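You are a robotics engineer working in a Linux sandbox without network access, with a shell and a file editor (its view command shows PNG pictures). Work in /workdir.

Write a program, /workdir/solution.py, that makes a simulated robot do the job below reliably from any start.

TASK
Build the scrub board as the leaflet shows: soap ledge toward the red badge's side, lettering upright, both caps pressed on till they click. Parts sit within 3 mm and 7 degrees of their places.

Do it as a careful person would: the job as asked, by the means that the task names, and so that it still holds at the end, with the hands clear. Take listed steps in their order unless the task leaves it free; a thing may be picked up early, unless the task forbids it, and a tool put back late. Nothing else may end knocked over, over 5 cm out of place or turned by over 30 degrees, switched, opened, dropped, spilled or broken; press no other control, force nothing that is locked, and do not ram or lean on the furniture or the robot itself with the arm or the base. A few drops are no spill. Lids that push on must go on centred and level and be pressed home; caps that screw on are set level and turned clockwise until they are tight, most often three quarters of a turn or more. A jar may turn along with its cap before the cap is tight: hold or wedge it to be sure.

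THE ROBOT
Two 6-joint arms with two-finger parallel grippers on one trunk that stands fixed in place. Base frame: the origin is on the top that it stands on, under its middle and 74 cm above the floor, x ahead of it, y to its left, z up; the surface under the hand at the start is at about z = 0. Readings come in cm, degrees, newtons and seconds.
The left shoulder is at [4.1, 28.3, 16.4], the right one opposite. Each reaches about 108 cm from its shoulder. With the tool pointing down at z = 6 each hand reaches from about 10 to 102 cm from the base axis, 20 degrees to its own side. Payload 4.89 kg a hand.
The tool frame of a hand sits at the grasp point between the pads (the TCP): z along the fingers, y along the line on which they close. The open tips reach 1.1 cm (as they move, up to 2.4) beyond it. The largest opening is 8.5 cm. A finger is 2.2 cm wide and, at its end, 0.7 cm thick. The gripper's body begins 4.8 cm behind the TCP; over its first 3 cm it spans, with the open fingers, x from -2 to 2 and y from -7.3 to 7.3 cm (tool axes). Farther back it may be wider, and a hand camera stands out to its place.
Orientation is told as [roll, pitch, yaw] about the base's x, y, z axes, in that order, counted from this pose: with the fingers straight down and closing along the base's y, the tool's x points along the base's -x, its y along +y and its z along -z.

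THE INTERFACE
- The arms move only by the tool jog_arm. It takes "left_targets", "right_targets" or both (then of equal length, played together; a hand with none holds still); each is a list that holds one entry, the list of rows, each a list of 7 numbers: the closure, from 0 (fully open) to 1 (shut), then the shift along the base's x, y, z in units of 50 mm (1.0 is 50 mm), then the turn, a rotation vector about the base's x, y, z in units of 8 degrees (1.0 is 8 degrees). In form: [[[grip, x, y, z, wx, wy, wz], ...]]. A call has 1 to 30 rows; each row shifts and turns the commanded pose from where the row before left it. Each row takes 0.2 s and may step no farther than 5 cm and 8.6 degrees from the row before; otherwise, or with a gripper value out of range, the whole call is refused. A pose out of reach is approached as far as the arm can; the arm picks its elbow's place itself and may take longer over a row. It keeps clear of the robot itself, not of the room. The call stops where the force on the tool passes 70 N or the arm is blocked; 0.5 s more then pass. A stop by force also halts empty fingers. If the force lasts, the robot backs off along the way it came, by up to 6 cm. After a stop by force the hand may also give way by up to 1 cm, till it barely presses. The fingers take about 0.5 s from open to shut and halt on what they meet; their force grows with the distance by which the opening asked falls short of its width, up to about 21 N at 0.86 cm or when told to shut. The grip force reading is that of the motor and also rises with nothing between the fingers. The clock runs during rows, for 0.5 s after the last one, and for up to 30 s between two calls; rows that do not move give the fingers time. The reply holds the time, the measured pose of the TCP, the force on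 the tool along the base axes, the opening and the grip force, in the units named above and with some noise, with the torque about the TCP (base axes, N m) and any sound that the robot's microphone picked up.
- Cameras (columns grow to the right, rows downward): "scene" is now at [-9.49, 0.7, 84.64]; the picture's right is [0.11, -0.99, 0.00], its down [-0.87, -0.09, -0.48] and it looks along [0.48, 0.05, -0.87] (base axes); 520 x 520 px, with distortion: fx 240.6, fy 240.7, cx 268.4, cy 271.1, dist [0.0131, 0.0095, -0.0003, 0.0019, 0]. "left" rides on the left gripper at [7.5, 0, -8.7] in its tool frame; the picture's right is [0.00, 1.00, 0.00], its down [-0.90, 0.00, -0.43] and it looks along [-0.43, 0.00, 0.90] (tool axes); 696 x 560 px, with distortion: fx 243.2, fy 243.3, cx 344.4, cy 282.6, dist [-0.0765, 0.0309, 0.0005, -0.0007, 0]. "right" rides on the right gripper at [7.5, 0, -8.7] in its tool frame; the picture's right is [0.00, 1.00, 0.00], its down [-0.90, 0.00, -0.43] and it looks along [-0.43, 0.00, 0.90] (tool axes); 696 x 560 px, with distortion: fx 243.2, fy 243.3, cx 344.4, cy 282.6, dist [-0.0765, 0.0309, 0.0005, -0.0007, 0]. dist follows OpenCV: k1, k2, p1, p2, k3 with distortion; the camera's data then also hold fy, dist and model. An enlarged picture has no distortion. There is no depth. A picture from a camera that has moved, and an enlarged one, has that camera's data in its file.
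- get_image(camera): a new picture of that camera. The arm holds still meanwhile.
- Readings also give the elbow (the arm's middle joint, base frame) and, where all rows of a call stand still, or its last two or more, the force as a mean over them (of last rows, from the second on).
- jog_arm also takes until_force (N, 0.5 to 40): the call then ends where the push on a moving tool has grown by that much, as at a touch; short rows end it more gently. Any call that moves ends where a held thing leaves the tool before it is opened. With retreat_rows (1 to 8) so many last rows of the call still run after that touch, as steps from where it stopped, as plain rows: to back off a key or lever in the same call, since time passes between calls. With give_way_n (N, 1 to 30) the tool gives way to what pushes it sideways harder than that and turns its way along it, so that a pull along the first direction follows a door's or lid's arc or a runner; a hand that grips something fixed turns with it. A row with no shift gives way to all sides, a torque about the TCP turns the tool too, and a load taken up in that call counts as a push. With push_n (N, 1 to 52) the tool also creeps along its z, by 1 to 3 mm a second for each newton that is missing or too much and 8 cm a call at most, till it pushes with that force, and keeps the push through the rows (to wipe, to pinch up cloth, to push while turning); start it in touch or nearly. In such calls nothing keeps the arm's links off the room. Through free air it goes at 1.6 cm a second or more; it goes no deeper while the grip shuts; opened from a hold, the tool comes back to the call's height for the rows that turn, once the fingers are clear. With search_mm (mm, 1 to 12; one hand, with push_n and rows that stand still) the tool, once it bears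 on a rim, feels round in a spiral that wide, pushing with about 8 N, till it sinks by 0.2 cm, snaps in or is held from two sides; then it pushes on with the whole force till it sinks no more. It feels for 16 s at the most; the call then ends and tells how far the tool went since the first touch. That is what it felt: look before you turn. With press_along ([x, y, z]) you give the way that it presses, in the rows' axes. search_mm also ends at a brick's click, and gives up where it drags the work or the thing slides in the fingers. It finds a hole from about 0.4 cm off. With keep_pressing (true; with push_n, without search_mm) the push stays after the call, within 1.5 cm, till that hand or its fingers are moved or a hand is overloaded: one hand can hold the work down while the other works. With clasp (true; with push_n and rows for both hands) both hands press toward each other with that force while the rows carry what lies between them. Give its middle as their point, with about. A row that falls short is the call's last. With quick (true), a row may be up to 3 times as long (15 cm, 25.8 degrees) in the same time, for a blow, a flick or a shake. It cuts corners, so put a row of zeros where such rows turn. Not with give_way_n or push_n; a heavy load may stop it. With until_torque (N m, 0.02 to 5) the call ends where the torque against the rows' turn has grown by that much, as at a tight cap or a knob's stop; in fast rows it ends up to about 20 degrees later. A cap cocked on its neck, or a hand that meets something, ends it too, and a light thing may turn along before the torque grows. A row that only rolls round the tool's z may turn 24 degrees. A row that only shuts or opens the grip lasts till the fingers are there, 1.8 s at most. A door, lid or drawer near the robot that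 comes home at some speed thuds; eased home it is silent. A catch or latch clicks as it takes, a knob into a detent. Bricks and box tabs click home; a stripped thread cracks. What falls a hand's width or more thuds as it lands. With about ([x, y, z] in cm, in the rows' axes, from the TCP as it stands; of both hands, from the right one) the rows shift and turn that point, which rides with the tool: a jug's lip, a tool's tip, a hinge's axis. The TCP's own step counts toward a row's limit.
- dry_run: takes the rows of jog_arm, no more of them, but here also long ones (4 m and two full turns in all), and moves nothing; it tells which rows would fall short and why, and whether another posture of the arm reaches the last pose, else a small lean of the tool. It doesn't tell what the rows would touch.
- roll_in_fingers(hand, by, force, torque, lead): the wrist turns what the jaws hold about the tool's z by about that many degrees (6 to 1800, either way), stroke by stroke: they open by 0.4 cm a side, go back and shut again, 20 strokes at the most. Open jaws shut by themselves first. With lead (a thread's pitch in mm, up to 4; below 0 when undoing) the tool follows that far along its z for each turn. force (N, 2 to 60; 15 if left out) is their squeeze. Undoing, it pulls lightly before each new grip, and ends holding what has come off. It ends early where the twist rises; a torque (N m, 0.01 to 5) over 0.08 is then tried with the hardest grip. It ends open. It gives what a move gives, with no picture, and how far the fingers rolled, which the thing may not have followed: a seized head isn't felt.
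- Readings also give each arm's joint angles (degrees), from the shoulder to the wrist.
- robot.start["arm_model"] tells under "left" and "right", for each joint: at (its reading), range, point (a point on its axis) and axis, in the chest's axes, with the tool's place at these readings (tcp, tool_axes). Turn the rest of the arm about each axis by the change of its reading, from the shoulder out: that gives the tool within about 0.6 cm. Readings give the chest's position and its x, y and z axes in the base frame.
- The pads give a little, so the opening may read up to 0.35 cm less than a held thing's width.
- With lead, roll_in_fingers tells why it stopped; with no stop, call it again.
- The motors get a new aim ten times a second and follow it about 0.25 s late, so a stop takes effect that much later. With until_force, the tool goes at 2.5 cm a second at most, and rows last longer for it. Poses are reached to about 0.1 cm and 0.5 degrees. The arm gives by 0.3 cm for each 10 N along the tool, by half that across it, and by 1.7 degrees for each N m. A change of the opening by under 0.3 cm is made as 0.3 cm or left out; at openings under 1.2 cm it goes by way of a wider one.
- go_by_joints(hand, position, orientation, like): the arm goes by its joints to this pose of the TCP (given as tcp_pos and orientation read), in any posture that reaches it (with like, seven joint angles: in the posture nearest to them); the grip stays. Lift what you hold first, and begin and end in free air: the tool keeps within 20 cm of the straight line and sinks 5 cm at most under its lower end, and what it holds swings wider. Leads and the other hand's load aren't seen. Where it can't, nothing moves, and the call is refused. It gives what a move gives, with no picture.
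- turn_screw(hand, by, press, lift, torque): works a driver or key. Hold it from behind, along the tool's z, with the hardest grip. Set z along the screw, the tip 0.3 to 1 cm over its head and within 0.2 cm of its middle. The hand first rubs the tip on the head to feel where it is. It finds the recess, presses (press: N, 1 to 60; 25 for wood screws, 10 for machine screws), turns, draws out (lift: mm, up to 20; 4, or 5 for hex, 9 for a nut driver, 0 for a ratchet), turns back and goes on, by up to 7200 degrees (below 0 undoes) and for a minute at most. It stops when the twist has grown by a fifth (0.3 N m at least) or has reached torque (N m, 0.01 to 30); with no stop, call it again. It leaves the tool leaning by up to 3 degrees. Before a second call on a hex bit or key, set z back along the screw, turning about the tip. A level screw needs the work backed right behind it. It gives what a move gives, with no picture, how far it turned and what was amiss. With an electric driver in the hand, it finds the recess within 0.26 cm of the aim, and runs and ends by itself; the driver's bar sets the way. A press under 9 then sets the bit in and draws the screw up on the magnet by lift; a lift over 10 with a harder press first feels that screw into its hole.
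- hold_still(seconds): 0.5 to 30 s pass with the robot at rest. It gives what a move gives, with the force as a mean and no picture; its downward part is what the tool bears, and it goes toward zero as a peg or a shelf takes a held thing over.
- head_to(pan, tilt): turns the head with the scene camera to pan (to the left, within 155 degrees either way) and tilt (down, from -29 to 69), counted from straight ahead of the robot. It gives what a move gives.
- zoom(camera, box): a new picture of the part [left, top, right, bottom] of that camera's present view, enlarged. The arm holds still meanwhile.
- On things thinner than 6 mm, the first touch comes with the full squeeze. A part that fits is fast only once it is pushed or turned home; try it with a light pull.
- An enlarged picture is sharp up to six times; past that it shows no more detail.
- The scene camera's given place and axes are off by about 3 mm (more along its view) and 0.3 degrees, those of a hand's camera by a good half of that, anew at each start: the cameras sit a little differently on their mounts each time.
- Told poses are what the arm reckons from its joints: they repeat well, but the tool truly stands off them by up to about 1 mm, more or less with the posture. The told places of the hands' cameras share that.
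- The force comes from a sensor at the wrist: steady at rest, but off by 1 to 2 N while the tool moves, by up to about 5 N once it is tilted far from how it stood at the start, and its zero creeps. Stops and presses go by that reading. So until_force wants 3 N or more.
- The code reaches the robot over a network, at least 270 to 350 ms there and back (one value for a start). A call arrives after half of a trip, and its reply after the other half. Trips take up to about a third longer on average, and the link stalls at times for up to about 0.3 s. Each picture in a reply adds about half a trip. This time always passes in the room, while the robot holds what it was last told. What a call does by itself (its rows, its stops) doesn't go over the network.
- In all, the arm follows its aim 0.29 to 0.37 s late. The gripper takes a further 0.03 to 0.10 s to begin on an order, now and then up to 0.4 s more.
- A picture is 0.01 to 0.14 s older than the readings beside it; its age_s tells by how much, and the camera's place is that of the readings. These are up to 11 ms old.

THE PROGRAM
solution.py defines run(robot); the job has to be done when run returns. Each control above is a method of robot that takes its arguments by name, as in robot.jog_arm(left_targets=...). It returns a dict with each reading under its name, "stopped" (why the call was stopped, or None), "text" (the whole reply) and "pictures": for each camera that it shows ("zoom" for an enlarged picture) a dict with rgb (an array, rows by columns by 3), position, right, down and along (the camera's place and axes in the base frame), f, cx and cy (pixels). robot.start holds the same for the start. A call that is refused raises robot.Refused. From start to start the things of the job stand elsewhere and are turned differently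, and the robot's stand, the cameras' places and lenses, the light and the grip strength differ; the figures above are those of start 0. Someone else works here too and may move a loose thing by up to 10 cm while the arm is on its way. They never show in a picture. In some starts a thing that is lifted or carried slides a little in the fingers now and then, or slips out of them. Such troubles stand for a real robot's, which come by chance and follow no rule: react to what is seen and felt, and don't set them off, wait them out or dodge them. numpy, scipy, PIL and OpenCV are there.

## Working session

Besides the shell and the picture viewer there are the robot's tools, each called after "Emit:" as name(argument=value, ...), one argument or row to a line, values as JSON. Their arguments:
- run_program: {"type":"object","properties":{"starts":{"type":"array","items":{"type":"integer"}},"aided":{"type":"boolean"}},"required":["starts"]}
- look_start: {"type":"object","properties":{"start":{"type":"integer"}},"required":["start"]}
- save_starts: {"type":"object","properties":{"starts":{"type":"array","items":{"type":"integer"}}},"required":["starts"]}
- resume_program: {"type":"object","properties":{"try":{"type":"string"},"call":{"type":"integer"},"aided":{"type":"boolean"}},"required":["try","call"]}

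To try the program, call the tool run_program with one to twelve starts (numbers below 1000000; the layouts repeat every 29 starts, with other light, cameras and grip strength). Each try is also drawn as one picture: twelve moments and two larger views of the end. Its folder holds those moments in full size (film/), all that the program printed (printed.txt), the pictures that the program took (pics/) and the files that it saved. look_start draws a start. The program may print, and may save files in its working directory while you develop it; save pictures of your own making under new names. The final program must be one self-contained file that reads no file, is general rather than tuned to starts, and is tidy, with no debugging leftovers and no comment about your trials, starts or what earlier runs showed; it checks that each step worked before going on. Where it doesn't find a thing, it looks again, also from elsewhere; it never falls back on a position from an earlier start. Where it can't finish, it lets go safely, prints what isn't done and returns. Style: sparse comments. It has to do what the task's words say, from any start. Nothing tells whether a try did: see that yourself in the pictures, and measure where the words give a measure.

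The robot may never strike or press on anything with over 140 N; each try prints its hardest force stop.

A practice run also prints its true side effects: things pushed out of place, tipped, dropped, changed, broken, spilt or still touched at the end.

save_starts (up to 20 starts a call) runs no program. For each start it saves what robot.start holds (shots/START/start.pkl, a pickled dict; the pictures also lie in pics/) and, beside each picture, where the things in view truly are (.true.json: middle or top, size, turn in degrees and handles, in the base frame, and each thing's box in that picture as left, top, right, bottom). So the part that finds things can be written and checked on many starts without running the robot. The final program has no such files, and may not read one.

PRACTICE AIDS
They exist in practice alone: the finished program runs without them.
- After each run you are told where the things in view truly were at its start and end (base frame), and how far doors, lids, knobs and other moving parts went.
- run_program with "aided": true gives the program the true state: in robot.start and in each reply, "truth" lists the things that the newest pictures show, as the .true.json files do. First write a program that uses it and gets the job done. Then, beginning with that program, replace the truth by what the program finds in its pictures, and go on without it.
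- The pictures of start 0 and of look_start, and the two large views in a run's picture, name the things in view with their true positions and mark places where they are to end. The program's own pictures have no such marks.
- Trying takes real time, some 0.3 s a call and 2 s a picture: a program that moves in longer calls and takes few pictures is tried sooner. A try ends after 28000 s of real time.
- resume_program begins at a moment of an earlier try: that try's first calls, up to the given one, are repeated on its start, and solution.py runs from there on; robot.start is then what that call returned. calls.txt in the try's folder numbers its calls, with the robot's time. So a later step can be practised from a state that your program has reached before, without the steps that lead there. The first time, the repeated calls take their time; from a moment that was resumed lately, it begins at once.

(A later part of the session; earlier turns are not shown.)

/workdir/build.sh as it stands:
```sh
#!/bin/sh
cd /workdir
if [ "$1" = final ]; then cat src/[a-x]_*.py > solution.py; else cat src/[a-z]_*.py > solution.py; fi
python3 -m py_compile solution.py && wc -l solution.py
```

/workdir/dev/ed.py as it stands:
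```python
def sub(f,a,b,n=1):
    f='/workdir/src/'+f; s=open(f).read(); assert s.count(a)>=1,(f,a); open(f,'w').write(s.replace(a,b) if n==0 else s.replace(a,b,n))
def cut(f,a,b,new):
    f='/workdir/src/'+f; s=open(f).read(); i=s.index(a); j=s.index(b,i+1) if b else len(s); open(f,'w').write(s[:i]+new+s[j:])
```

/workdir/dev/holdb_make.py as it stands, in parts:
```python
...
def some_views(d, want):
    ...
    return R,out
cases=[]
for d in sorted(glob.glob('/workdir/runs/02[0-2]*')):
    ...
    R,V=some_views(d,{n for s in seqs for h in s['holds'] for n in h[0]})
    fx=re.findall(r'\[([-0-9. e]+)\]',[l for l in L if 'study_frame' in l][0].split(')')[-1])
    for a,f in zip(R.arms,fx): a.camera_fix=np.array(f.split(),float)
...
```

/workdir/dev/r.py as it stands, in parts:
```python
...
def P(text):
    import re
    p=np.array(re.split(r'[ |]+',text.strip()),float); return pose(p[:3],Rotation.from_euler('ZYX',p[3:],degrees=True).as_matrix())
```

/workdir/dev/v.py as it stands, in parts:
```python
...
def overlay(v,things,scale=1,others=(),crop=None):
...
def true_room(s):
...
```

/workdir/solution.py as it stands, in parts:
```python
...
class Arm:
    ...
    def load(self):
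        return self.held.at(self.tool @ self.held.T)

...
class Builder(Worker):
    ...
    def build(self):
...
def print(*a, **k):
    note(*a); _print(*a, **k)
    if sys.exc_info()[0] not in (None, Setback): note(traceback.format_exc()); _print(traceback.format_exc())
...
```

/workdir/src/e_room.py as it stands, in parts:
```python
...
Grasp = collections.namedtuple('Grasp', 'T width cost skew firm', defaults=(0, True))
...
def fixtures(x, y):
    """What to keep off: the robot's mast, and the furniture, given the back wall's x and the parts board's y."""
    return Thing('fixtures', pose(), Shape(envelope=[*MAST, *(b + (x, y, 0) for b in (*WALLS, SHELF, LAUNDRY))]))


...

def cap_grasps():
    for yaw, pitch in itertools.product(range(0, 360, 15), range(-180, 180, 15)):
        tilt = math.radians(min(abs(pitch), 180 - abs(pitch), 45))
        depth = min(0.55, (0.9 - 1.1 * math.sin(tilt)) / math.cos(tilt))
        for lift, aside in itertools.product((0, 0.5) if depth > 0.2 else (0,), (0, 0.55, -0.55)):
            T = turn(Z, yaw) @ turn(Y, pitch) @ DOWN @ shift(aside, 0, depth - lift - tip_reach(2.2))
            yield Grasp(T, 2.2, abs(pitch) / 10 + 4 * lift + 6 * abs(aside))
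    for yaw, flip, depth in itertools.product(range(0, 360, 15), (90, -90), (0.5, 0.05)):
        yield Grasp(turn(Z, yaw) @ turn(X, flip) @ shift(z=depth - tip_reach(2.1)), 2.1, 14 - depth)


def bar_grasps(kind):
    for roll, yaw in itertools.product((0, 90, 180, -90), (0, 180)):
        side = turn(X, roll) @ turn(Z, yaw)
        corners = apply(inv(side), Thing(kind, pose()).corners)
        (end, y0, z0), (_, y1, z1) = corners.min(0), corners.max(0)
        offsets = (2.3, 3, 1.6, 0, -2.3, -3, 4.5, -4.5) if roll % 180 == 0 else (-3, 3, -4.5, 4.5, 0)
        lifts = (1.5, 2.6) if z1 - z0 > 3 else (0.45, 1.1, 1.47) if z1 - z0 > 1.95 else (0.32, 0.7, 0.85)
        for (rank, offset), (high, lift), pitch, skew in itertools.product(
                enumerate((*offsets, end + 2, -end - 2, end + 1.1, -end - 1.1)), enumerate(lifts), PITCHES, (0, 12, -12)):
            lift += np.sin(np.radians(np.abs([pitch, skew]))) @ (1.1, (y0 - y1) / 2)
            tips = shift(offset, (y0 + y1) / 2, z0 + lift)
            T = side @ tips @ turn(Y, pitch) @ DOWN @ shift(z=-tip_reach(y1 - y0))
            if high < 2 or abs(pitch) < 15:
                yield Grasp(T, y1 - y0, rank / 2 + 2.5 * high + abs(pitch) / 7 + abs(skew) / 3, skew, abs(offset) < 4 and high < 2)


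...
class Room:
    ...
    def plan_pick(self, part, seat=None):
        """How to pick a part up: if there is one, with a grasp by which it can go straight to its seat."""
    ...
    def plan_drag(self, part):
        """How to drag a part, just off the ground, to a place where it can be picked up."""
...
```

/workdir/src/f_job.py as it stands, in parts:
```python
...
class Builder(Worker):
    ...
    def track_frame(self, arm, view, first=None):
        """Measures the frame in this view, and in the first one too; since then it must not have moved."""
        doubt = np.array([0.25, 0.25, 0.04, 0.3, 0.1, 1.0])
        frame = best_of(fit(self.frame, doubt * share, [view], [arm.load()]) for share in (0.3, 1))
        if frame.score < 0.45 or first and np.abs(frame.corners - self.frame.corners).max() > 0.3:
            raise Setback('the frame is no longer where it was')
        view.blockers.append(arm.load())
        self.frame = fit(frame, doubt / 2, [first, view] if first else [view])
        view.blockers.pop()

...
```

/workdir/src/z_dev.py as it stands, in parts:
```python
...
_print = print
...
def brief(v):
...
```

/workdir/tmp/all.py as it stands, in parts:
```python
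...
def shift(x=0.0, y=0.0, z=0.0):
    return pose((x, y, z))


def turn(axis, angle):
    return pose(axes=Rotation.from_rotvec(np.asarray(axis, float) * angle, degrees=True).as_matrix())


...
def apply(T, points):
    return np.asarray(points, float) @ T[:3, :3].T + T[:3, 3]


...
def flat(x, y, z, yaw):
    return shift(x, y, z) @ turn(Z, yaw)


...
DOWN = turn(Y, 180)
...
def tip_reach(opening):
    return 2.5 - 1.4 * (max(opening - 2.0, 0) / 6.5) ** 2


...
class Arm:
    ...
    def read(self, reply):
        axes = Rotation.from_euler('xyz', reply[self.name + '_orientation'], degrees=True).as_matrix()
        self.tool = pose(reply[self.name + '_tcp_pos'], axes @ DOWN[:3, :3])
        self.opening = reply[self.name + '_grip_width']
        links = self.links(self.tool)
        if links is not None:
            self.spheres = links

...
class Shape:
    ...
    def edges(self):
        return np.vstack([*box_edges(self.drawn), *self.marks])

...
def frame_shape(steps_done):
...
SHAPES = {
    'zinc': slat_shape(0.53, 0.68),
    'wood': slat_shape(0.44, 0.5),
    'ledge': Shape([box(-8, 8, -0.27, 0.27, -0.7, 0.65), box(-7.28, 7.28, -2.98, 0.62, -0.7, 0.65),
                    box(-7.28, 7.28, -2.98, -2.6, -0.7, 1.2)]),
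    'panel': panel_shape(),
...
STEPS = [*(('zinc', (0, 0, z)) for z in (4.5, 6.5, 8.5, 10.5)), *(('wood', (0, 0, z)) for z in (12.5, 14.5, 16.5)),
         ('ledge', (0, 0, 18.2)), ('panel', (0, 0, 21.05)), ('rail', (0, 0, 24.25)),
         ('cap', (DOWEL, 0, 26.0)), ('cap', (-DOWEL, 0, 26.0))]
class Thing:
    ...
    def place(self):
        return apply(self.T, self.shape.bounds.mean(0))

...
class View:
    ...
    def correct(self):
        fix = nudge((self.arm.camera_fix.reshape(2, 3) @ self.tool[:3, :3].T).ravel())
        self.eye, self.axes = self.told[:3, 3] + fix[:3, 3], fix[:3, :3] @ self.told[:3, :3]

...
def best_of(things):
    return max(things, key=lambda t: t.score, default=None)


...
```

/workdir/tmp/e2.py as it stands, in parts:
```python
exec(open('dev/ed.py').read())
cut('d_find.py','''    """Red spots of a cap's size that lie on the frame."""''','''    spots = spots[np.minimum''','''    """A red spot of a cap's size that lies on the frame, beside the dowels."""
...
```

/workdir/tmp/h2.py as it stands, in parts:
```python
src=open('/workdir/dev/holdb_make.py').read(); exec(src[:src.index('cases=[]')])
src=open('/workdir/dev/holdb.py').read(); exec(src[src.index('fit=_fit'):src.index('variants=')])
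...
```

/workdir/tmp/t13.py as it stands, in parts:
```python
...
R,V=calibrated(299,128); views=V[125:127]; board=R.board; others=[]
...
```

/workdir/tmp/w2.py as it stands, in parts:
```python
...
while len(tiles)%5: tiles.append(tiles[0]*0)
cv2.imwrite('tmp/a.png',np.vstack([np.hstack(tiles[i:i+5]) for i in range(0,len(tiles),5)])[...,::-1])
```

```bash
cd /workdir; cat > tmp/e.py <<'EOF'
exec(open('dev/ed.py').read())
cut('e_room.py','def cap_grasps():','def bar_grasps(','''def cap_grasps():
    """Grasps by the sides and by the ends. The skewed ones are for dragging a cap that lies against something."""
    skews = (0, 15, -15, 30, -30)
    for yaw, pitch in itertools.product(range(0, 360, 15), range(-180, 180, 15)):
        tilt = math.radians(min(abs(pitch), 180 - abs(pitch), 45))
        depth = min(0.55, (0.9 - 1.1 * math.sin(tilt)) / math.cos(tilt))
        for lift, aside, skew in itertools.product((0, 0.5) if depth > 0.2 else (0,), (0, 0.55, -0.55),
                                                   (0,) if yaw % 180 else skews):
            T = turn(Z, yaw) @ turn(Y, pitch) @ DOWN @ shift(aside, 0, depth - lift - tip_reach(2.2))
            yield Grasp(T, 2.2, abs(pitch) / 10 + 4 * lift + 6 * abs(aside) + abs(skew), skew, not skew)
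    for yaw, flip, depth, skew in itertools.product(range(0, 360, 15), (90, -90), (0.5, 0.05), skews):
        T = turn(Z, yaw) @ turn(X, flip) @ shift(z=depth - tip_reach(2.1))
        yield Grasp(T, 2.1, 14 - depth + abs(skew), skew, not skew)


''')
EOF
python3 tmp/e.py; cat > dev/captouch.py <<'EOF'
exec(open('/workdir/dev/r.py').read())
import multiprocessing as mp
R=true_room(int(sys.argv[1])); R.loose=[]; R.frame=Thing('frame',R.frame.T,frame_shape(11))
bx,by=R.board.place[:2]; wall=round((bx+37.6-4.5)/5)*5+4.5; R.fixtures=fixtures(wall,by)
pts=SHAPES['cap'].edges[:,:3]
def one(a):
    name,p,d,yaw=a
    T=flat(*p,yaw)@turn(Y,90); ext=(apply(T,pts)-p)@d
    cap=Thing('cap',shift(*-d*(ext.max()+0.02))@T); R.loose=[cap]
    if R.plan_pick(cap,STEPS[11][1]): return '.'
    pl=R.plan_drag(cap)
    return 'X' if pl is None else 'd' if not pl.grasp.skew else 's'
spots=dict(wall=((wall,by+20,1.1),X),wall2=((wall,by+3,1.1),X),back=((bx+13.5,by+10,1.1),-X),front=((bx-13.5,by,1.1),X),left=((bx,by+32,1.1),-Y),right=((bx-8,by-32,1.1),Y),
  foot=((bx+4,by+10.4,2),-Y),footin=((bx-4,by+7.2,2),Y),bar=((bx+1.2,by,2),-X),barf=((bx-1.2,by,2),X),leaflet=((R.leaflet.T[0,3],R.leaflet.T[1,3],1.1),X),mast=((5.6,0,1.1),-X),mast2=((0,5.6,1.1),-Y))
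with mp.Pool(2) as pool:
    for k,(p,d) in spots.items(): _print('%8s'%k,' '.join(pool.map(one,[(k,np.array(p,float),d,yaw) for yaw in range(0,360,25)])),flush=True)
EOF
time timeout 575 python3 dev/captouch.py 0
```

```text
    wall . s X s s s s . s s s X s s X
   wall2 . s X s s s s . s s s X s X X
    back . . . . . . . . . . . . . . .
   front . . . . . . . . . . . . . . .
    left . . . . . . . . . . . . . . .
   right . . . . . . s . . . . . . s .
    foot . s s . . s . . . s . . s . .
  footin X X X X X X X X X X X X s X X
     bar . s s s s s s . s s s . s s .
    barf . s s s . s s . . s s . s s .
 leaflet . . s . . . . . . s . . s s .
    mast X X X X X X X X X X X X s s X
   mast2 . s s . . s s X X X X . s X X
real	8m2.379s
user	14m40.033s
sys	0m0.186s
```

```bash
cd /workdir; ./build.sh; cat >> solution.py <<'EOF'
_init = Builder.__init__
def init(self, robot):
    _init(self, robot); self.done = 11
Builder.__init__ = init
EOF
grep -n "" runs/023_start513/calls.txt | sed -n '533,540p' | cut -c1-150; grep -n "" runs/023_start496/calls.txt | sed -n '560,566p' | cut -c1-150
```

```text
1906 solution.py
533:533 1328.0 s get_image
534:534 1330.1 s jog_arm
535:535 1332.9 s jog_arm
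536:536 1333.2 s get_image
537:537 1336.0 s jog_arm
538:538 1336.4 s get_image
539:539 1339.0 s jog_arm
540:540 1339.3 s get_image
560:560 1308.8 s jog_arm
561:561 1310.9 s jog_arm
562:562 1313.0 s jog_arm
563:563 1315.3 s jog_arm
564:564 1315.6 s get_image
565:565 1318.1 s jog_arm
566:566 1318.4 s get_image
```

Emit:
resume_program(
  try="023_start513",
  call=536,
)

```text
start 513: the program ran to its end; ended at 1334 s after 0 calls; force stops 0; side effects: none; picture: runs/024_start513/film.png
truly, at the start (base frame, cm): scrub board frame middle [25.5, 2.3, 14.0], turned -88.0 degrees; zinc slat middle [9.5, 26.5, 1.7], turned 39.0 degrees; zinc slat middle [21.0, -20.0, 1.9], turned -88.0 degrees; zinc slat middle [24.7, 34.0, 1.9], turned 93.0 degrees; zinc slat middle [15.4, -20.2, 1.9], turned -88.0 degrees; wooden slat middle [19.4, 24.3, 1.9], turned -88.0 degrees; wooden slat middle [26.6, -19.9, 1.9], turned -88.0 degrees; wooden slat middle [30.2, 24.7, 1.9], turned -88.0 degrees; soap ledge middle [34.5, -19.6, 1.9], turned -88.0 degrees; head panel middle [42.6, 17.9, 0.6], turned -99.0 degrees; crown rail middle [14.5, 2.0, 1.6], turned -88.0 degrees; dowel cap middle [42.6, -14.8, 1.2], turned -148.0 degrees; dowel cap middle [36.5, 3.3, 2.0], turned -90.0 degrees; scrub board leaflet middle [53.8, -28.4, 13.3], turned -88.0 degrees; filter board middle [50.0, -2.0, 68.5], turned -90.0 degrees; black peg middle [50.7, 59.0, 0.8], turned -82.0 degrees
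truly, at the end (base frame, cm): scrub board frame middle [25.5, 2.3, 14.0], turned -88.0 degrees; zinc slat middle [25.5, 2.3, 11.5], turned 92.0 degrees; zinc slat middle [25.5, 2.4, 5.5], turned -88.0 degrees; zinc slat middle [25.5, 2.4, 9.5], turned 92.0 degrees; zinc slat middle [25.6, 2.4, 7.5], turned -88.0 degrees; wooden slat middle [25.5, 2.3, 17.5], turned -88.0 degrees; wooden slat middle [25.5, 2.4, 13.5], turned -88.0 degrees; wooden slat middle [25.5, 2.3, 15.5], turned -88.0 degrees; soap ledge middle [24.3, 2.4, 19.4], turned -88.0 degrees; head panel middle [25.5, 2.4, 22.1], turned 92.0 degrees; crown rail middle [25.5, 2.3, 25.2], turned 91.0 degrees; dowel cap middle [25.8, -6.8, 27.0], turned -138.0 degrees; dowel cap middle [59.1, 9.5, 1.2], turned -159.0 degrees; scrub board leaflet middle [53.8, -28.4, 13.3], turned -88.0 degrees; black peg middle [50.7, 59.0, 0.8], turned -82.0 degrees
Traceback (most recent call last):
  File "solution.py", line 1899, in run
    try: _run(Recorder(robot))
         ~~~~^^^^^^^^^^^^^^^^^
  File "solution.py", line 1811, in run
    builder = Builder(robot)
  File "solution.py", line 1909, in init
    _init(self, robot); self.done = 11
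    ~~~~~^^^^^^^^^^^^^
  File "solution.py", line 1402, in __init__
    super().__init__(robot)
    ~~~~~~~~~~~~~~~~^^^^^^^
  File "solution.py", line 1295, in __init__
    super().__init__(robot.start)
    ~~~~~~~~~~~~~~~~^^^^^^^^^^^^^
  File "solution.py", line 1025, in __init__
    self.arms = [Arm(name, start) for name in ('left', 'right')]
                 ~~~^^^^^^^^^^^^^
  File "solution.py", line 164, in __init__
    self.picture = start['pictures'][name]
                   ~~~~~~~~~~~~~~~~~^^^^^^
KeyError: 'right'

Traceback (most recent call last):
  File "solution.py", line 1899, in run
    try: _run(Recorder(robot))
         ~~~~^^^^^^^^^^^^^^^^^
  File "solution.py", line 1811, in run
    builder = Builder(robot)
  File "solution.py", line 1909, in init
    _init(self, robot); self.done = 11
    ~~~~~^^^^^^^^^^^^^
  File "solution.py", line 1402, in __init__
    super().__init__(robot)
    ~~~~~~~~~~~~~~~~^^^^^^^
  File "solution.py", line 1295, in __init__
    super().__init__(robot.start)
    ~~~~~~~~~~~~~~~~^^^^^^^^^^^^^
  File "solution.py", line 1025, in __init__
    self.arms = [Arm(name, start) for name in ('left', 'right')]
                 ~~~^^^^^^^^^^^^^
  File "solution.py", line 164, in __init__
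    self.picture = start['pictures'][name]
                   ~~~~~~~~~~~~~~~~~^^^^^^
KeyError: 'right'

cpu 0 MB 89
```

Emit:
resume_program(
  try="023_start496",
  call=564,
)

```text
start 496: the program ran to its end; ended at 1316 s after 0 calls; force stops 0; side effects: none; picture: runs/025_start496/film.png
truly, at the start (base frame, cm): scrub board frame middle [37.4, 3.3, 14.0], turned -90.0 degrees; zinc slat middle [13.4, 28.5, 1.0], turned 8.0 degrees; zinc slat middle [32.1, -18.9, 1.9], turned -90.0 degrees; zinc slat middle [37.6, 25.5, 1.9], turned -90.0 degrees; zinc slat middle [26.5, -18.9, 1.9], turned -90.0 degrees; wooden slat middle [32.2, 25.5, 1.9], turned -90.0 degrees; wooden slat middle [37.7, -18.9, 1.9], turned -90.0 degrees; wooden slat middle [43.0, 25.4, 1.9], turned -90.0 degrees; soap ledge middle [45.6, -19.0, 1.9], turned -90.0 degrees; head panel middle [45.8, 29.4, 3.1], turned 90.0 degrees; crown rail middle [15.7, -6.9, 0.7], turned -101.0 degrees; dowel cap middle [54.7, 8.6, 1.1], turned 73.0 degrees; dowel cap middle [50.5, 13.0, 2.0], turned -66.0 degrees; scrub board leaflet middle [64.0, -28.8, 13.3], turned -93.0 degrees; filter board middle [60.0, -2.0, 68.5], turned -90.0 degrees; scrubber parts board middle [37.4, 3.3, 0.9], turned -90.0 degrees
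truly, at the end (base frame, cm): scrub board frame middle [37.4, 3.3, 14.0], turned -90.0 degrees; zinc slat middle [37.4, 3.3, 11.5], turned -90.0 degrees; zinc slat middle [37.4, 3.2, 5.5], turned -90.0 degrees; zinc slat middle [37.4, 3.2, 9.5], turned -91.0 degrees; zinc slat middle [37.5, 3.3, 7.5], turned -90.0 degrees; wooden slat middle [37.4, 3.3, 13.5], turned -90.0 degrees; soap ledge middle [36.3, 3.3, 19.4], turned -90.0 degrees; head panel middle [37.4, 3.2, 22.1], turned -90.0 degrees; crown rail middle [37.5, 3.2, 25.2], turned -90.0 degrees; dowel cap middle [37.4, -5.9, 27.0], turned 32.0 degrees; dowel cap middle [68.2, 21.5, 1.1], turned 117.0 degrees; scrub board leaflet middle [64.0, -28.8, 13.3], turned -93.0 degrees; scrap tray middle [60.0, 20.5, 70.4], turned -90.0 degrees; scrubber parts board middle [37.4, 3.3, 0.9], turned -90.0 degrees
Traceback (most recent call last):
  File "solution.py", line 1899, in run
    try: _run(Recorder(robot))
         ~~~~^^^^^^^^^^^^^^^^^
  File "solution.py", line 1811, in run
    builder = Builder(robot)
  File "solution.py", line 1909, in init
    _init(self, robot); self.done = 11
    ~~~~~^^^^^^^^^^^^^
  File "solution.py", line 1402, in __init__
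    super().__init__(robot)
    ~~~~~~~~~~~~~~~~^^^^^^^
  File "solution.py", line 1295, in __init__
    super().__init__(robot.start)
    ~~~~~~~~~~~~~~~~^^^^^^^^^^^^^
  File "solution.py", line 1025, in __init__
    self.arms = [Arm(name, start) for name in ('left', 'right')]
                 ~~~^^^^^^^^^^^^^
  File "solution.py", line 164, in __init__
    self.picture = start['pictures'][name]
                   ~~~~~~~~~~~~~~~~~^^^^^^
KeyError: 'right'

Traceback (most recent call last):
  File "solution.py", line 1899, in run
    try: _run(Recorder(robot))
         ~~~~^^^^^^^^^^^^^^^^^
  File "solution.py", line 1811, in run
    builder = Builder(robot)
  File "solution.py", line 1909, in init
    _init(self, robot); self.done = 11
    ~~~~~^^^^^^^^^^^^^
  File "solution.py", line 1402, in __init__
    super().__init__(robot)
    ~~~~~~~~~~~~~~~~^^^^^^^
  File "solution.py", line 1295, in __init__
    super().__init__(robot.start)
    ~~~~~~~~~~~~~~~~^^^^^^^^^^^^^
  File "solution.py", line 1025, in __init__
    self.arms = [Arm(name, start) for name in ('left', 'right')]
                 ~~~^^^^^^^^^^^^^
  File "solution.py", line 164, in __init__
    self.picture = start['pictures'][name]
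                   ~~~~~~~~~~~~~~~~~^^^^^^
KeyError: 'right'

cpu 0 MB 89
```

```bash
cd /workdir; cat > resume_build.sh <<'EOF'
#!/bin/sh
# resume_build.sh DONE
cd /workdir; ./build.sh; cat >> solution.py <<EOT
_init = Builder.__init__
def init(self, robot):
    r = robot.robot
    pics = {c: r.get_image(camera=c)['pictures'][c] for c in ('left', 'right')}
    robot.start = dict(r.start, pictures=pics)
    robot.start.setdefault('arm_model', {'left': {'point': [[4.1, 28.3, 0]]}, 'right': {'point': [[4.1, -28.3, 0]]}})
    _init(self, robot); self.done = $1
Builder.__init__ = init
EOT
EOF
chmod +x resume_build.sh; ./resume_build.sh 11; python3 -c "
import pickle; s=pickle.load(open('/workdir/shots/20/start.pkl','rb')); print(s['arm_model']['left']['point'][0], s['arm_model']['right']['point'][0], s['chest position'])"
```

```text
1906 solution.py
[6.0, 42.0, 0.0] [6.0, -42.0, 0.0] [0.01, 0.01, 16.41]
```

```bash
cd /workdir; sed -i 's/\[\[4.1, 28.3, 0\]\]/[[6, 42, 0]]/; s/\[\[4.1, -28.3, 0\]\]/[[6, -42, 0]]/' resume_build.sh; ./resume_build.sh 11
```

```text
1906 solution.py
```

Emit:
resume_program(
  try="023_start513",
  call=536,
)

```text
start 513: the program ran to its end; ended at 1605 s after 117 calls; force stops 0; side effects: none; picture: runs/026_start513/film.png
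truly, at the start (base frame, cm): scrub board frame middle [25.5, 2.3, 14.0], turned -88.0 degrees; zinc slat middle [9.5, 26.5, 1.7], turned 39.0 degrees; zinc slat middle [21.0, -20.0, 1.9], turned -88.0 degrees; zinc slat middle [24.7, 34.0, 1.9], turned 93.0 degrees; zinc slat middle [15.4, -20.2, 1.9], turned -88.0 degrees; wooden slat middle [19.4, 24.3, 1.9], turned -88.0 degrees; wooden slat middle [26.6, -19.9, 1.9], turned -88.0 degrees; wooden slat middle [30.2, 24.7, 1.9], turned -88.0 degrees; soap ledge middle [34.5, -19.6, 1.9], turned -88.0 degrees; head panel middle [42.6, 17.9, 0.6], turned -99.0 degrees; crown rail middle [14.5, 2.0, 1.6], turned -88.0 degrees; dowel cap middle [42.6, -14.8, 1.2], turned -148.0 degrees; dowel cap middle [36.5, 3.3, 2.0], turned -90.0 degrees; scrub board leaflet middle [53.8, -28.4, 13.3], turned -88.0 degrees; filter board middle [50.0, -2.0, 68.5], turned -90.0 degrees; black peg middle [50.7, 59.0, 0.8], turned -82.0 degrees
truly, at the end (base frame, cm): scrub board frame middle [25.5, 2.3, 14.0], turned -88.0 degrees; zinc slat middle [25.5, 2.3, 11.5], turned 92.0 degrees; zinc slat middle [25.5, 2.4, 5.5], turned -88.0 degrees; zinc slat middle [25.5, 2.4, 9.5], turned 92.0 degrees; zinc slat middle [25.6, 2.4, 7.5], turned -88.0 degrees; wooden slat middle [25.5, 2.3, 17.5], turned -88.0 degrees; wooden slat middle [25.5, 2.4, 13.5], turned -88.0 degrees; wooden slat middle [25.5, 2.3, 15.5], turned -88.0 degrees; soap ledge middle [24.3, 2.4, 19.4], turned -88.0 degrees; head panel middle [25.5, 2.4, 22.1], turned 92.0 degrees; crown rail middle [25.5, 2.3, 25.2], turned 91.0 degrees; dowel cap middle [25.8, -6.8, 27.0], turned -138.0 degrees; dowel cap middle [25.2, 11.5, 27.0], turned -90.0 degrees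; scrub board leaflet middle [53.8, -28.4, 13.3], turned -88.0 degrees; black peg middle [50.7, 59.0, 0.8], turned -82.0 degrees; folded orange t-shirt middle [25.1, 64.0, 3.1], turned -89.0 degrees
The scrub board is built.
cpu 21 MB 373
```

Emit:
resume_program(
  try="023_start496",
  call=564,
)

```text
start 496: the program ran to its end; ended at 1485 s after 81 calls; force stops 0; side effects: none; picture: runs/027_start496/film.png
truly, at the start (base frame, cm): scrub board frame middle [37.4, 3.3, 14.0], turned -90.0 degrees; zinc slat middle [13.4, 28.5, 1.0], turned 8.0 degrees; zinc slat middle [32.1, -18.9, 1.9], turned -90.0 degrees; zinc slat middle [37.6, 25.5, 1.9], turned -90.0 degrees; zinc slat middle [26.5, -18.9, 1.9], turned -90.0 degrees; wooden slat middle [32.2, 25.5, 1.9], turned -90.0 degrees; wooden slat middle [37.7, -18.9, 1.9], turned -90.0 degrees; wooden slat middle [43.0, 25.4, 1.9], turned -90.0 degrees; soap ledge middle [45.6, -19.0, 1.9], turned -90.0 degrees; head panel middle [45.8, 29.4, 3.1], turned 90.0 degrees; crown rail middle [15.7, -6.9, 0.7], turned -101.0 degrees; dowel cap middle [54.7, 8.6, 1.1], turned 73.0 degrees; dowel cap middle [50.5, 13.0, 2.0], turned -66.0 degrees; scrub board leaflet middle [64.0, -28.8, 13.3], turned -93.0 degrees; filter board middle [60.0, -2.0, 68.5], turned -90.0 degrees; scrubber parts board middle [37.4, 3.3, 0.9], turned -90.0 degrees
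truly, at the end (base frame, cm): scrub board frame middle [37.4, 3.3, 14.0], turned -90.0 degrees; zinc slat middle [37.4, 3.3, 11.5], turned -90.0 degrees; zinc slat middle [37.4, 3.2, 5.5], turned -90.0 degrees; zinc slat middle [37.4, 3.2, 9.5], turned -91.0 degrees; zinc slat middle [37.5, 3.3, 7.5], turned -90.0 degrees; wooden slat middle [37.4, 3.3, 13.5], turned -90.0 degrees; soap ledge middle [36.3, 3.3, 19.4], turned -90.0 degrees; head panel middle [37.4, 3.2, 22.1], turned -90.0 degrees; crown rail middle [37.5, 3.2, 25.2], turned -90.0 degrees; dowel cap middle [37.4, -5.9, 27.0], turned 32.0 degrees; dowel cap middle [37.5, 12.4, 27.0], turned 124.0 degrees; folded orange t-shirt middle [35.1, 64.0, 3.1], turned -89.0 degrees; folded orange t-shirt middle [36.1, 64.4, 1.0], turned -91.0 degrees; scrub board leaflet middle [64.0, -28.8, 13.3], turned -93.0 degrees; black peg middle [60.7, 59.0, 0.8], turned -82.0 degrees; teal peg middle [60.7, 65.5, 0.8], turned -96.0 degrees
The scrub board is built.
cpu 15 MB 376
```

```bash
cd /workdir; ./build.sh; show(){ n=$(grep -n "$2" runs/023_start$1/log.txt | head -1 | cut -d: -f1); echo "=== $1"; sed -n "$((n-$3)),$((n+$4))p" runs/023_start$1/log.txt | grep -vE "^ +(board|leaflet|cap|ledge|wood|rail|panel|zinc) " | sed -E 's/ +/ /g; s/view//g; s/-> None//' | cut -c1-190; }; show 493 "not seen well" 4 14; show 499 "not seen well" 4 16; show 513 "not seen well" 4 16; show 495 "frame is no" 3 8; show 502 "frame is no" 3 8; show 510 "frame is no" 3 8
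```

```text
1906 solution.py
=== 493
 #308 take [left, panel 0.67 (48.20 25.15 3.04|90.0 0.0 -0.1), G[(-2.30 0.00 1.80|-0.0 0.0 180.0) w1.2 c0.0], 3.20, [116, 117]]  open 1.20 last 0.86
 #310 hold [119] panel 0.55 (1.89 0.08 2.59|0.4 -17.6 -179.4) F 0.00 (37.27 2.97 0.93|-90.0 -0.0 0.2)
 #312 hold [120] panel 0.58 (1.95 0.10 2.63|0.1 -18.3 -179.3) F 0.75 (37.21 2.99 0.92|-89.2 -0.0 -0.1)
 #313 lookout [left, (37.22 0.30 29.62|90.8 -18.5 179.1), [0, 0, 21.05]] -> (15.31 -0.52 33.50|-90.0 0.0 180.0) 
Step 9: the panel is not seen well in the hand.
 #318 plan_set_down [left] -> (37.68 24.88 4.99|-179.7 -18.3 179.2) 
 #319 t=783 stopped in row 2 (left hand): force | [] | z 7.25 F [0.1, 1.7, 3.0]
 #356 survey []  
 frame 0.74 (37.20 2.96 0.92|-89.9 -0.1 0.1)
 #361 inspect [panel 0.75 (34.36 25.02 3.17|0.8 -0.0 -0.3)] -> [panel 0.72 (34.45 25.01 2.91|0.8 -0.1 0.2), [139, 140]] 
 #366 take [left, panel 0.72 (34.45 25.01 2.91|0.8 -0.1 0.2), G[(2.30 0.00 1.80|180.0 0.0 180.0) w1.2 c0.0], 3.20, [139, 140]]  open 1.20 last 0.87
 #368 hold [142] panel 0.71 (2.38 0.00 1.84|-180.0 -1.4 -180.0) F 0.74 (37.20 2.96 0.92|-89.9 -0.1 0.1)
 #370 hold [143] panel 0.71 (2.53 0.04 1.98|-179.9 -1.6 179.8) F 0.73 (37.15 2.98 0.91|-89.9 -0.1 0.1)
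=== 499
 #152 take [right, wood 0.76 (32.51 -19.15 1.79|89.9 0.0 -0.1), G[(2.30 0.00 1.95|180.0 0.0 180.0) w1.3 c0.0], 3.30, [55, 56]]  open 1.27 last 0.76
 #154 hold [58] wood 0.54 (0.23 0.05 2.32|-179.7 33.1 -179.9) F 0.00 (32.13 2.98 0.93|-90.0 -0.1 0.1)
 #156 hold [59] wood 0.58 (0.00 0.09 1.91|-179.6 33.3 -179.7) F 0.77 (32.11 2.94 0.93|-90.0 -0.1 0.1)
 #157 lookout [right, (32.16 4.00 28.05|-89.5 -33.4 -179.7), [0, 0, 12.50]] -> (24.11 32.23 33.50|180.0 0.0 180.0) 
Step 5: the wood is not seen well in the hand.
 #162 plan_set_down [right] -> (33.05 -38.08 2.60|-179.8 -33.3 -179.9) 
 #163 t=384 stopped in row 3 (right hand): force | [] | z 4.33 F [2.3, -0.3, 2.1]
 #201 survey []  
 frame 0.77 (32.08 2.97 0.96|-90.0 -0.1 0.0)
 #205 inspect [wood 0.72 (28.43 -38.36 1.02|3.2 -0.0 0.0)] -> [wood 0.65 (28.47 -38.31 0.96|3.1 0.0 0.2), [78, 79]] 
 #210 take [right, wood 0.65 (28.47 -38.31 0.96|3.1 0.0 0.2), G[(2.73 0.00 2.10|180.0 -10.0 180.0) w1.3 c1.4], 3.30, [78, 79]]  open 1.27 last 0.78
=== 513
 #238 hold [86] wood 0.49 (1.26 -0.07 3.06|-0.5 -24.7 179.8) F 0.00 (25.57 2.34 0.89|-88.1 -0.1 0.1)
 #240 hold [87] wood 0.63 (0.08 -0.02 3.75|0.4 -39.3 179.2) F 0.76 (25.49 2.34 0.88|-87.9 -0.1 0.1)
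 #242 hold [88] wood 0.65 (-0.37 -0.05 3.80|0.5 -41.2 179.2) F 0.78 (25.44 2.35 0.88|-87.9 -0.1 -0.1)
 #243 lookout [left, (25.63 0.16 29.52|91.8 -41.3 -179.5), [0, 0, 14.50]] -> (15.71 -29.30 33.50|180.0 0.0 180.0) 
Step 6: the wood is not seen well in the hand.
 #248 plan_set_down [left] -> (42.68 35.54 4.10|136.7 -41.2 -179.3) 
 #249 t=668 stopped in row 9 (left hand): force | [] | z 4.14 F [1.3, 1.5, 1.9]
 #286 survey []  
 frame 0.74 (25.42 2.32 0.96|-88.1 -0.0 -0.1)
 #291 inspect [wood 0.74 (39.29 38.64 1.05|136.2 0.0 0.0)] -> [wood 0.75 (39.39 38.70 0.94|136.4 -0.0 0.2), [107, 108]] 
 #296 take [left, wood 0.75 (39.39 38.70 0.94|136.4 -0.0 0.2), G[(-2.30 0.00 1.95|-0.0 0.0 180.0) w1.3 c0.0], 3.30, [107, 108]]  open 1.27 last 0.76
 #298 hold [110] wood 0.72 (2.28 -0.02 1.72|-0.1 1.4 179.4) F 0.74 (25.42 2.32 0.96|-88.1 -0.0 -0.1)
=== 495
 #332 hold [129] rail 0.74 (-0.12 -0.01 3.00|-0.2 -30.3 -179.8) F 0.00 (37.10 8.00 0.90|-90.2 -0.1 0.0)
 #334 hold [130] rail 0.75 (-0.16 -0.03 2.99|-0.3 -30.3 -179.5) F 0.67 (36.99 7.99 0.90|-91.0 -0.1 0.1)
 #335 lookout [left, (36.95 6.63 31.46|89.0 -30.2 179.4), [0, 0, 24.25]] -> (22.97 -16.51 33.50|-45.0 0.0 180.0) 
Step 10: the frame is no longer where it was.
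 #339 plan_set_down [left] -> (39.37 31.01 4.26|179.8 -30.3 179.7) 
 #340 t=818 stopped in row 9 (left hand): force | [] | z 4.19 F [-1.1, -1.6, 1.1]
 #377 survey []  
 frame 0.76 (37.11 8.01 0.94|-90.0 -0.0 0.1)
=== 502
 #295 hold [112] rail 0.63 (2.43 -0.05 2.11|179.9 1.5 179.7) F 0.00 (35.32 5.89 0.89|-86.5 0.0 0.2)
 #297 hold [113] rail 0.63 (2.46 0.02 2.05|179.8 1.3 179.2) F 0.61 (35.38 5.94 0.90|-86.3 0.1 0.3)
 #298 lookout [left, (35.33 3.40 30.76|93.4 -1.4 178.9), [0, 0, 24.25]] -> (21.34 -12.69 33.50|-45.0 0.0 180.0) 
Step 10: the frame is no longer where it was.
 #302 plan_set_down [left] -> (37.50 28.10 3.59|-176.5 -1.3 179.2) 
 #303 t=788 stopped in row 9 (left hand): force | [] | z 3.82 F [-0.5, 0.5, 0.5]
 #340 survey []  
 frame 0.73 (35.26 5.90 0.97|-86.2 -0.0 0.0)
=== 510
 #352 hold [131] panel 0.73 (2.32 0.02 1.95|0.2 3.8 -179.8) F 0.00 (37.14 2.99 0.87|-90.1 0.0 0.2)
 #354 hold [132] panel 0.75 (2.44 0.02 2.11|0.0 2.8 -179.8) F 0.75 (37.01 3.06 0.91|-90.0 0.0 -0.2)
 #355 lookout [left, (37.09 0.72 29.89|90.1 2.8 -179.9), [0, 0, 21.05]] -> (21.89 -14.75 33.50|-45.0 0.0 180.0) 
Step 9: the frame is no longer where it was.
 #359 plan_set_down [left] -> (37.34 24.97 5.33|180.0 2.8 179.8) 
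 #360 t=920 stopped in row 9 (left hand): force | [] | z 5.39 F [0.8, 0.0, 0.4]
 #397 survey []  
 frame 0.76 (37.11 3.01 0.94|-90.0 -0.0 0.0)
```

```bash
cd /workdir; cat > tmp/f1.py <<'EOF'
src=open('/workdir/dev/holdb_make.py').read(); exec(src[:src.index('cases=[]')])
fit=_fit; tiles=[]
for s,n,done,held,F,true in ((495,130,9,('rail','-0.16 -0.03 2.99|-0.3 -30.3 -179.5'),'36.99 7.99 0.90|-91.0 -0.1 0.1',0),(502,113,9,('rail','2.46 0.02 2.05|179.8 1.3 179.2'),'35.38 5.94 0.90|-86.3 0.1 0.3',0),(510,132,8,('panel','2.44 0.02 2.11|0.0 2.8 -179.8'),'37.01 3.06 0.91|-90.0 0.0 -0.2',0)):
    d='/workdir/runs/023_start%d'%s; R,V=some_views(d,{n,n+1}); L=open(d+'/log.txt').read().split('\n')
    fx=re.findall(r'\[([-0-9. e]+)\]',[l for l in L if 'study_frame' in l][0].split(')')[-1])
    for a,f in zip(R.arms,fx): a.camera_fix=np.array(f.split(),float)
    for v in V.values(): v.correct(); v.blockers=v.blockers[:2]
    frame=Thing('frame',P(F),frame_shape(done)); v=V[n+1]; load=Thing(held[0],v.tool@P(held[1]))
    doubt = np.array([0.25, 0.25, 0.04, 0.3, 0.1, 1.0])
    for share in (0.3,1):
        f=fit(frame,doubt*share,[v],[load]); _print(s,share,brief(f),np.abs(f.corners-frame.corners).max().round(2))
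    V[n].blockers.append(Thing(held[0],V[n].tool@P(held[1])))
    _print(' both',brief(fit(f,doubt/2,[V[n],v],[load])))
    tiles.append(overlay(v,[f],1,[load]))
cv2.imwrite('tmp/a.png',np.hstack(tiles)[...,::-1])
EOF
python3 tmp/f1.py
```

```text
495 0.3 frame 0.58 (36.94 8.11 0.92|-90.9 -0.1 0.1) 0.12
495 1 frame 0.61 (36.87 8.22 0.90|-91.5 -0.1 0.3) 0.32
 both frame 0.61 (36.94 7.98 0.90|-91.3 -0.1 0.1)
502 0.3 frame 0.55 (35.20 5.86 0.90|-85.9 0.1 0.3) 0.26
502 1 frame 0.53 (35.23 5.80 0.90|-86.2 0.1 0.3) 0.17
 both frame 0.56 (35.20 5.73 0.89|-86.5 0.1 0.1)
510 0.3 frame 0.67 (37.11 3.04 0.92|-89.8 0.0 -0.2) 0.14
510 1 frame 0.69 (37.22 3.03 0.91|-89.4 0.0 -0.0) 0.32
 both frame 0.73 (37.12 3.07 0.92|-90.2 0.1 0.0)
```

View /workdir/tmp/a.png

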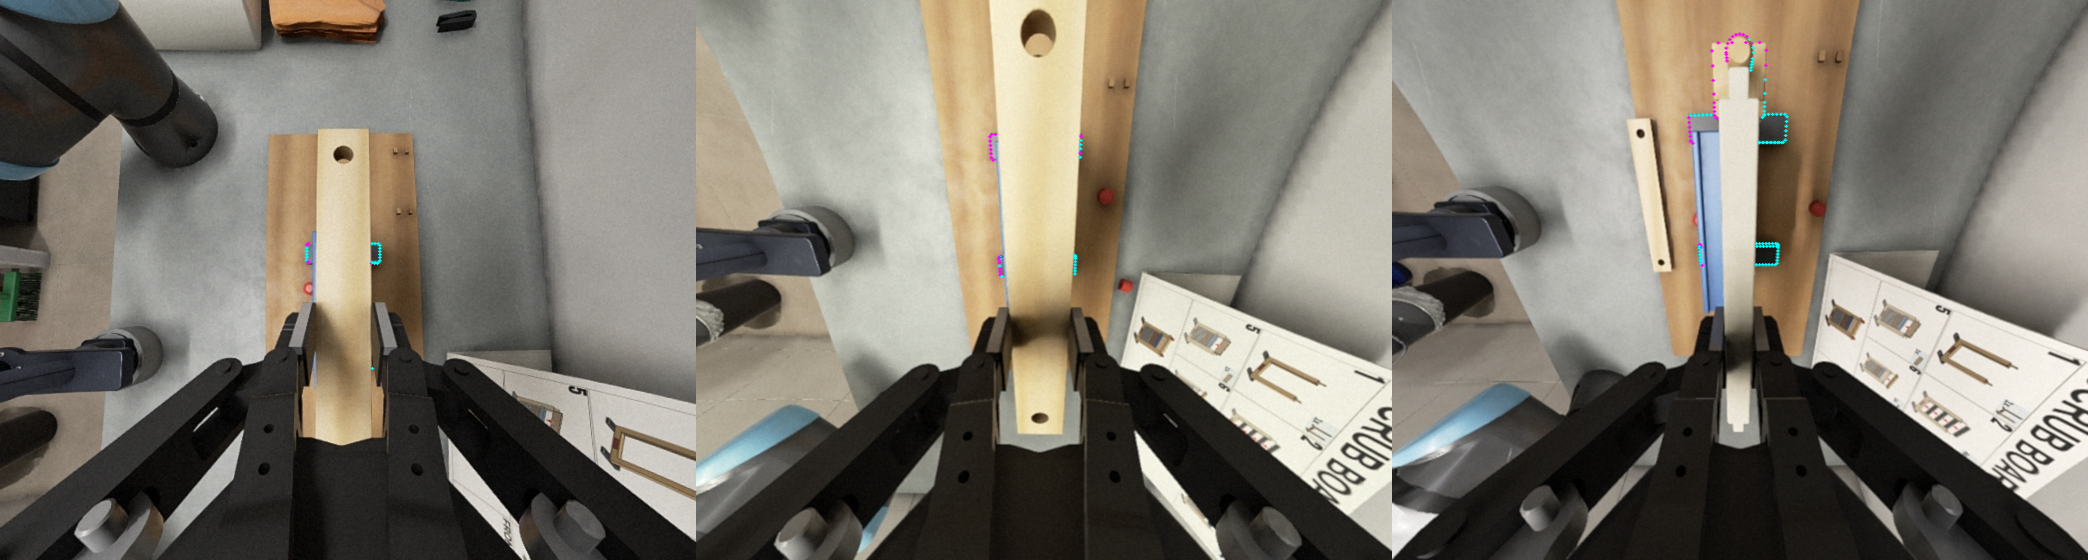

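```bash
cd /workdir; cat > tmp/e.py <<'EOF'
exec(open('dev/ed.py').read())
sub('f_job.py',"""        frame = best_of(fit(self.frame, doubt * share, [view], [arm.load()]) for share in (0.3, 1))
        if frame.score < 0.45 or first and np.abs(frame.corners - self.frame.corners).max() > 0.3:
""","""        near, far = (fit(self.frame, doubt * share, [view], [arm.load()]) for share in (0.3, 1))
        frame = far if far.score > near.score + 0.04 else near
        if frame.score < 0.45 or first and np.abs(frame.corners - self.frame.corners).max() > 0.35:
""")
EOF
python3 tmp/e.py; ./build.sh; show(){ n=$(grep -n "$2" runs/023_start$1/log.txt | head -1 | cut -d: -f1); echo "=== $1"; sed -n "$((n-$3)),$((n+$4))p" runs/023_start$1/log.txt | grep -vE "^ +(board|leaflet|cap|ledge|rail|panel) " | sed -E 's/ +/ /g; s/view//g; s/-> None//' | cut -c1-190; }; show 510 "grip on the" 3 16;  show 496 "grip on the" 12 12
```

```text
1907 solution.py
=== 510
 #97 t=254 | ['heard: thud'] | z 16.51 F [-0.2, 0.4, -0.1]
 #102 seated? zinc 36 zinc 0.73 (37.04 3.03 5.43|-90.0 0.1 -2.7) -> True
 #106 inspect [zinc 0.71 (26.25 -19.22 1.81|90.0 0.0 0.2)] -> [zinc 0.79 (26.28 -19.19 1.74|89.9 -0.1 -0.3), [37, 38]] 
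Step 2: the grip on the zinc failed.
 #153 inspect [panel 0.75 (48.06 25.19 3.14|90.1 -0.0 0.2)] -> [panel 0.65 (48.13 25.25 3.15|90.0 -0.0 0.0), [56, 57]] 
 #153 survey []  
 frame 0.76 (37.06 3.01 0.95|-90.0 -0.0 -0.1)
 wood 0.69 (37.33 -19.20 1.72|90.1 0.4 7.1)
 wood 0.68 (31.08 30.71 1.87|100.1 0.0 0.1)
 wood 0.65 (42.40 25.27 1.86|90.0 -0.0 0.2)
 zinc 0.72 (37.16 31.07 1.83|103.6 -0.1 0.1)
 zinc 0.71 (25.23 32.54 1.84|88.8 0.0 0.5)
 zinc 0.71 (31.35 -20.73 1.78|94.1 -0.0 0.0)
=== 496
 frame 0.73 (37.38 3.23 0.95|-90.4 -0.0 -0.0)
 wood 0.69 (37.48 -18.98 1.81|89.6 -0.7 6.6)
 wood 0.64 (42.81 25.45 2.00|89.9 0.1 0.1)
 wood 0.64 (32.03 25.41 1.81|90.6 0.0 0.2)
 #259 inspect [wood 0.69 (37.48 -18.98 1.81|89.6 -0.7 6.6)] -> [wood 0.70 (37.63 -18.93 1.89|89.6 0.0 0.2), [102, 103]] 
Step 5: the grip on the wood failed.
 #306 inspect [wood 0.61 (31.97 25.44 2.11|90.4 0.4 8.7)] -> [wood 0.71 (32.12 25.45 1.91|90.5 -0.0 -0.1), [121, 122]] 
 #306 survey []  
 frame 0.73 (37.36 3.23 0.95|-90.4 -0.1 -0.1)
 wood 0.70 (27.78 -17.40 1.88|79.4 0.0 0.1)
 wood 0.63 (42.84 25.42 1.92|89.7 -0.0 0.2)
```

```bash
cd /workdir; ls; wc -l src/*.py solution.py; cat build.sh; ls runs | tail -8
```

```text
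__pycache__
_m.py
build.sh
dev
ev.sh
lg.sh
m2.py
meas.py
mont.py
pics
resume_build.sh
runs
shots
solution.py
src
start0
tab.py
tab2.py
tab3.py
tmp
   240 src/a_base.py
   148 src/b_shapes.py
   175 src/c_vision.py
   360 src/d_find.py
   356 src/e_room.py
   540 src/f_job.py
    88 src/z_dev.py
  1907 solution.py
  3814 total
#!/bin/sh
cd /workdir
if [ "$1" = final ]; then cat src/[a-x]_*.py > solution.py; else cat src/[a-z]_*.py > solution.py; fi
python3 -m py_compile solution.py && wc -l solution.py
023_start506
023_start510
023_start513
023_start521
024_start513
025_start496
026_start513
027_start496
```

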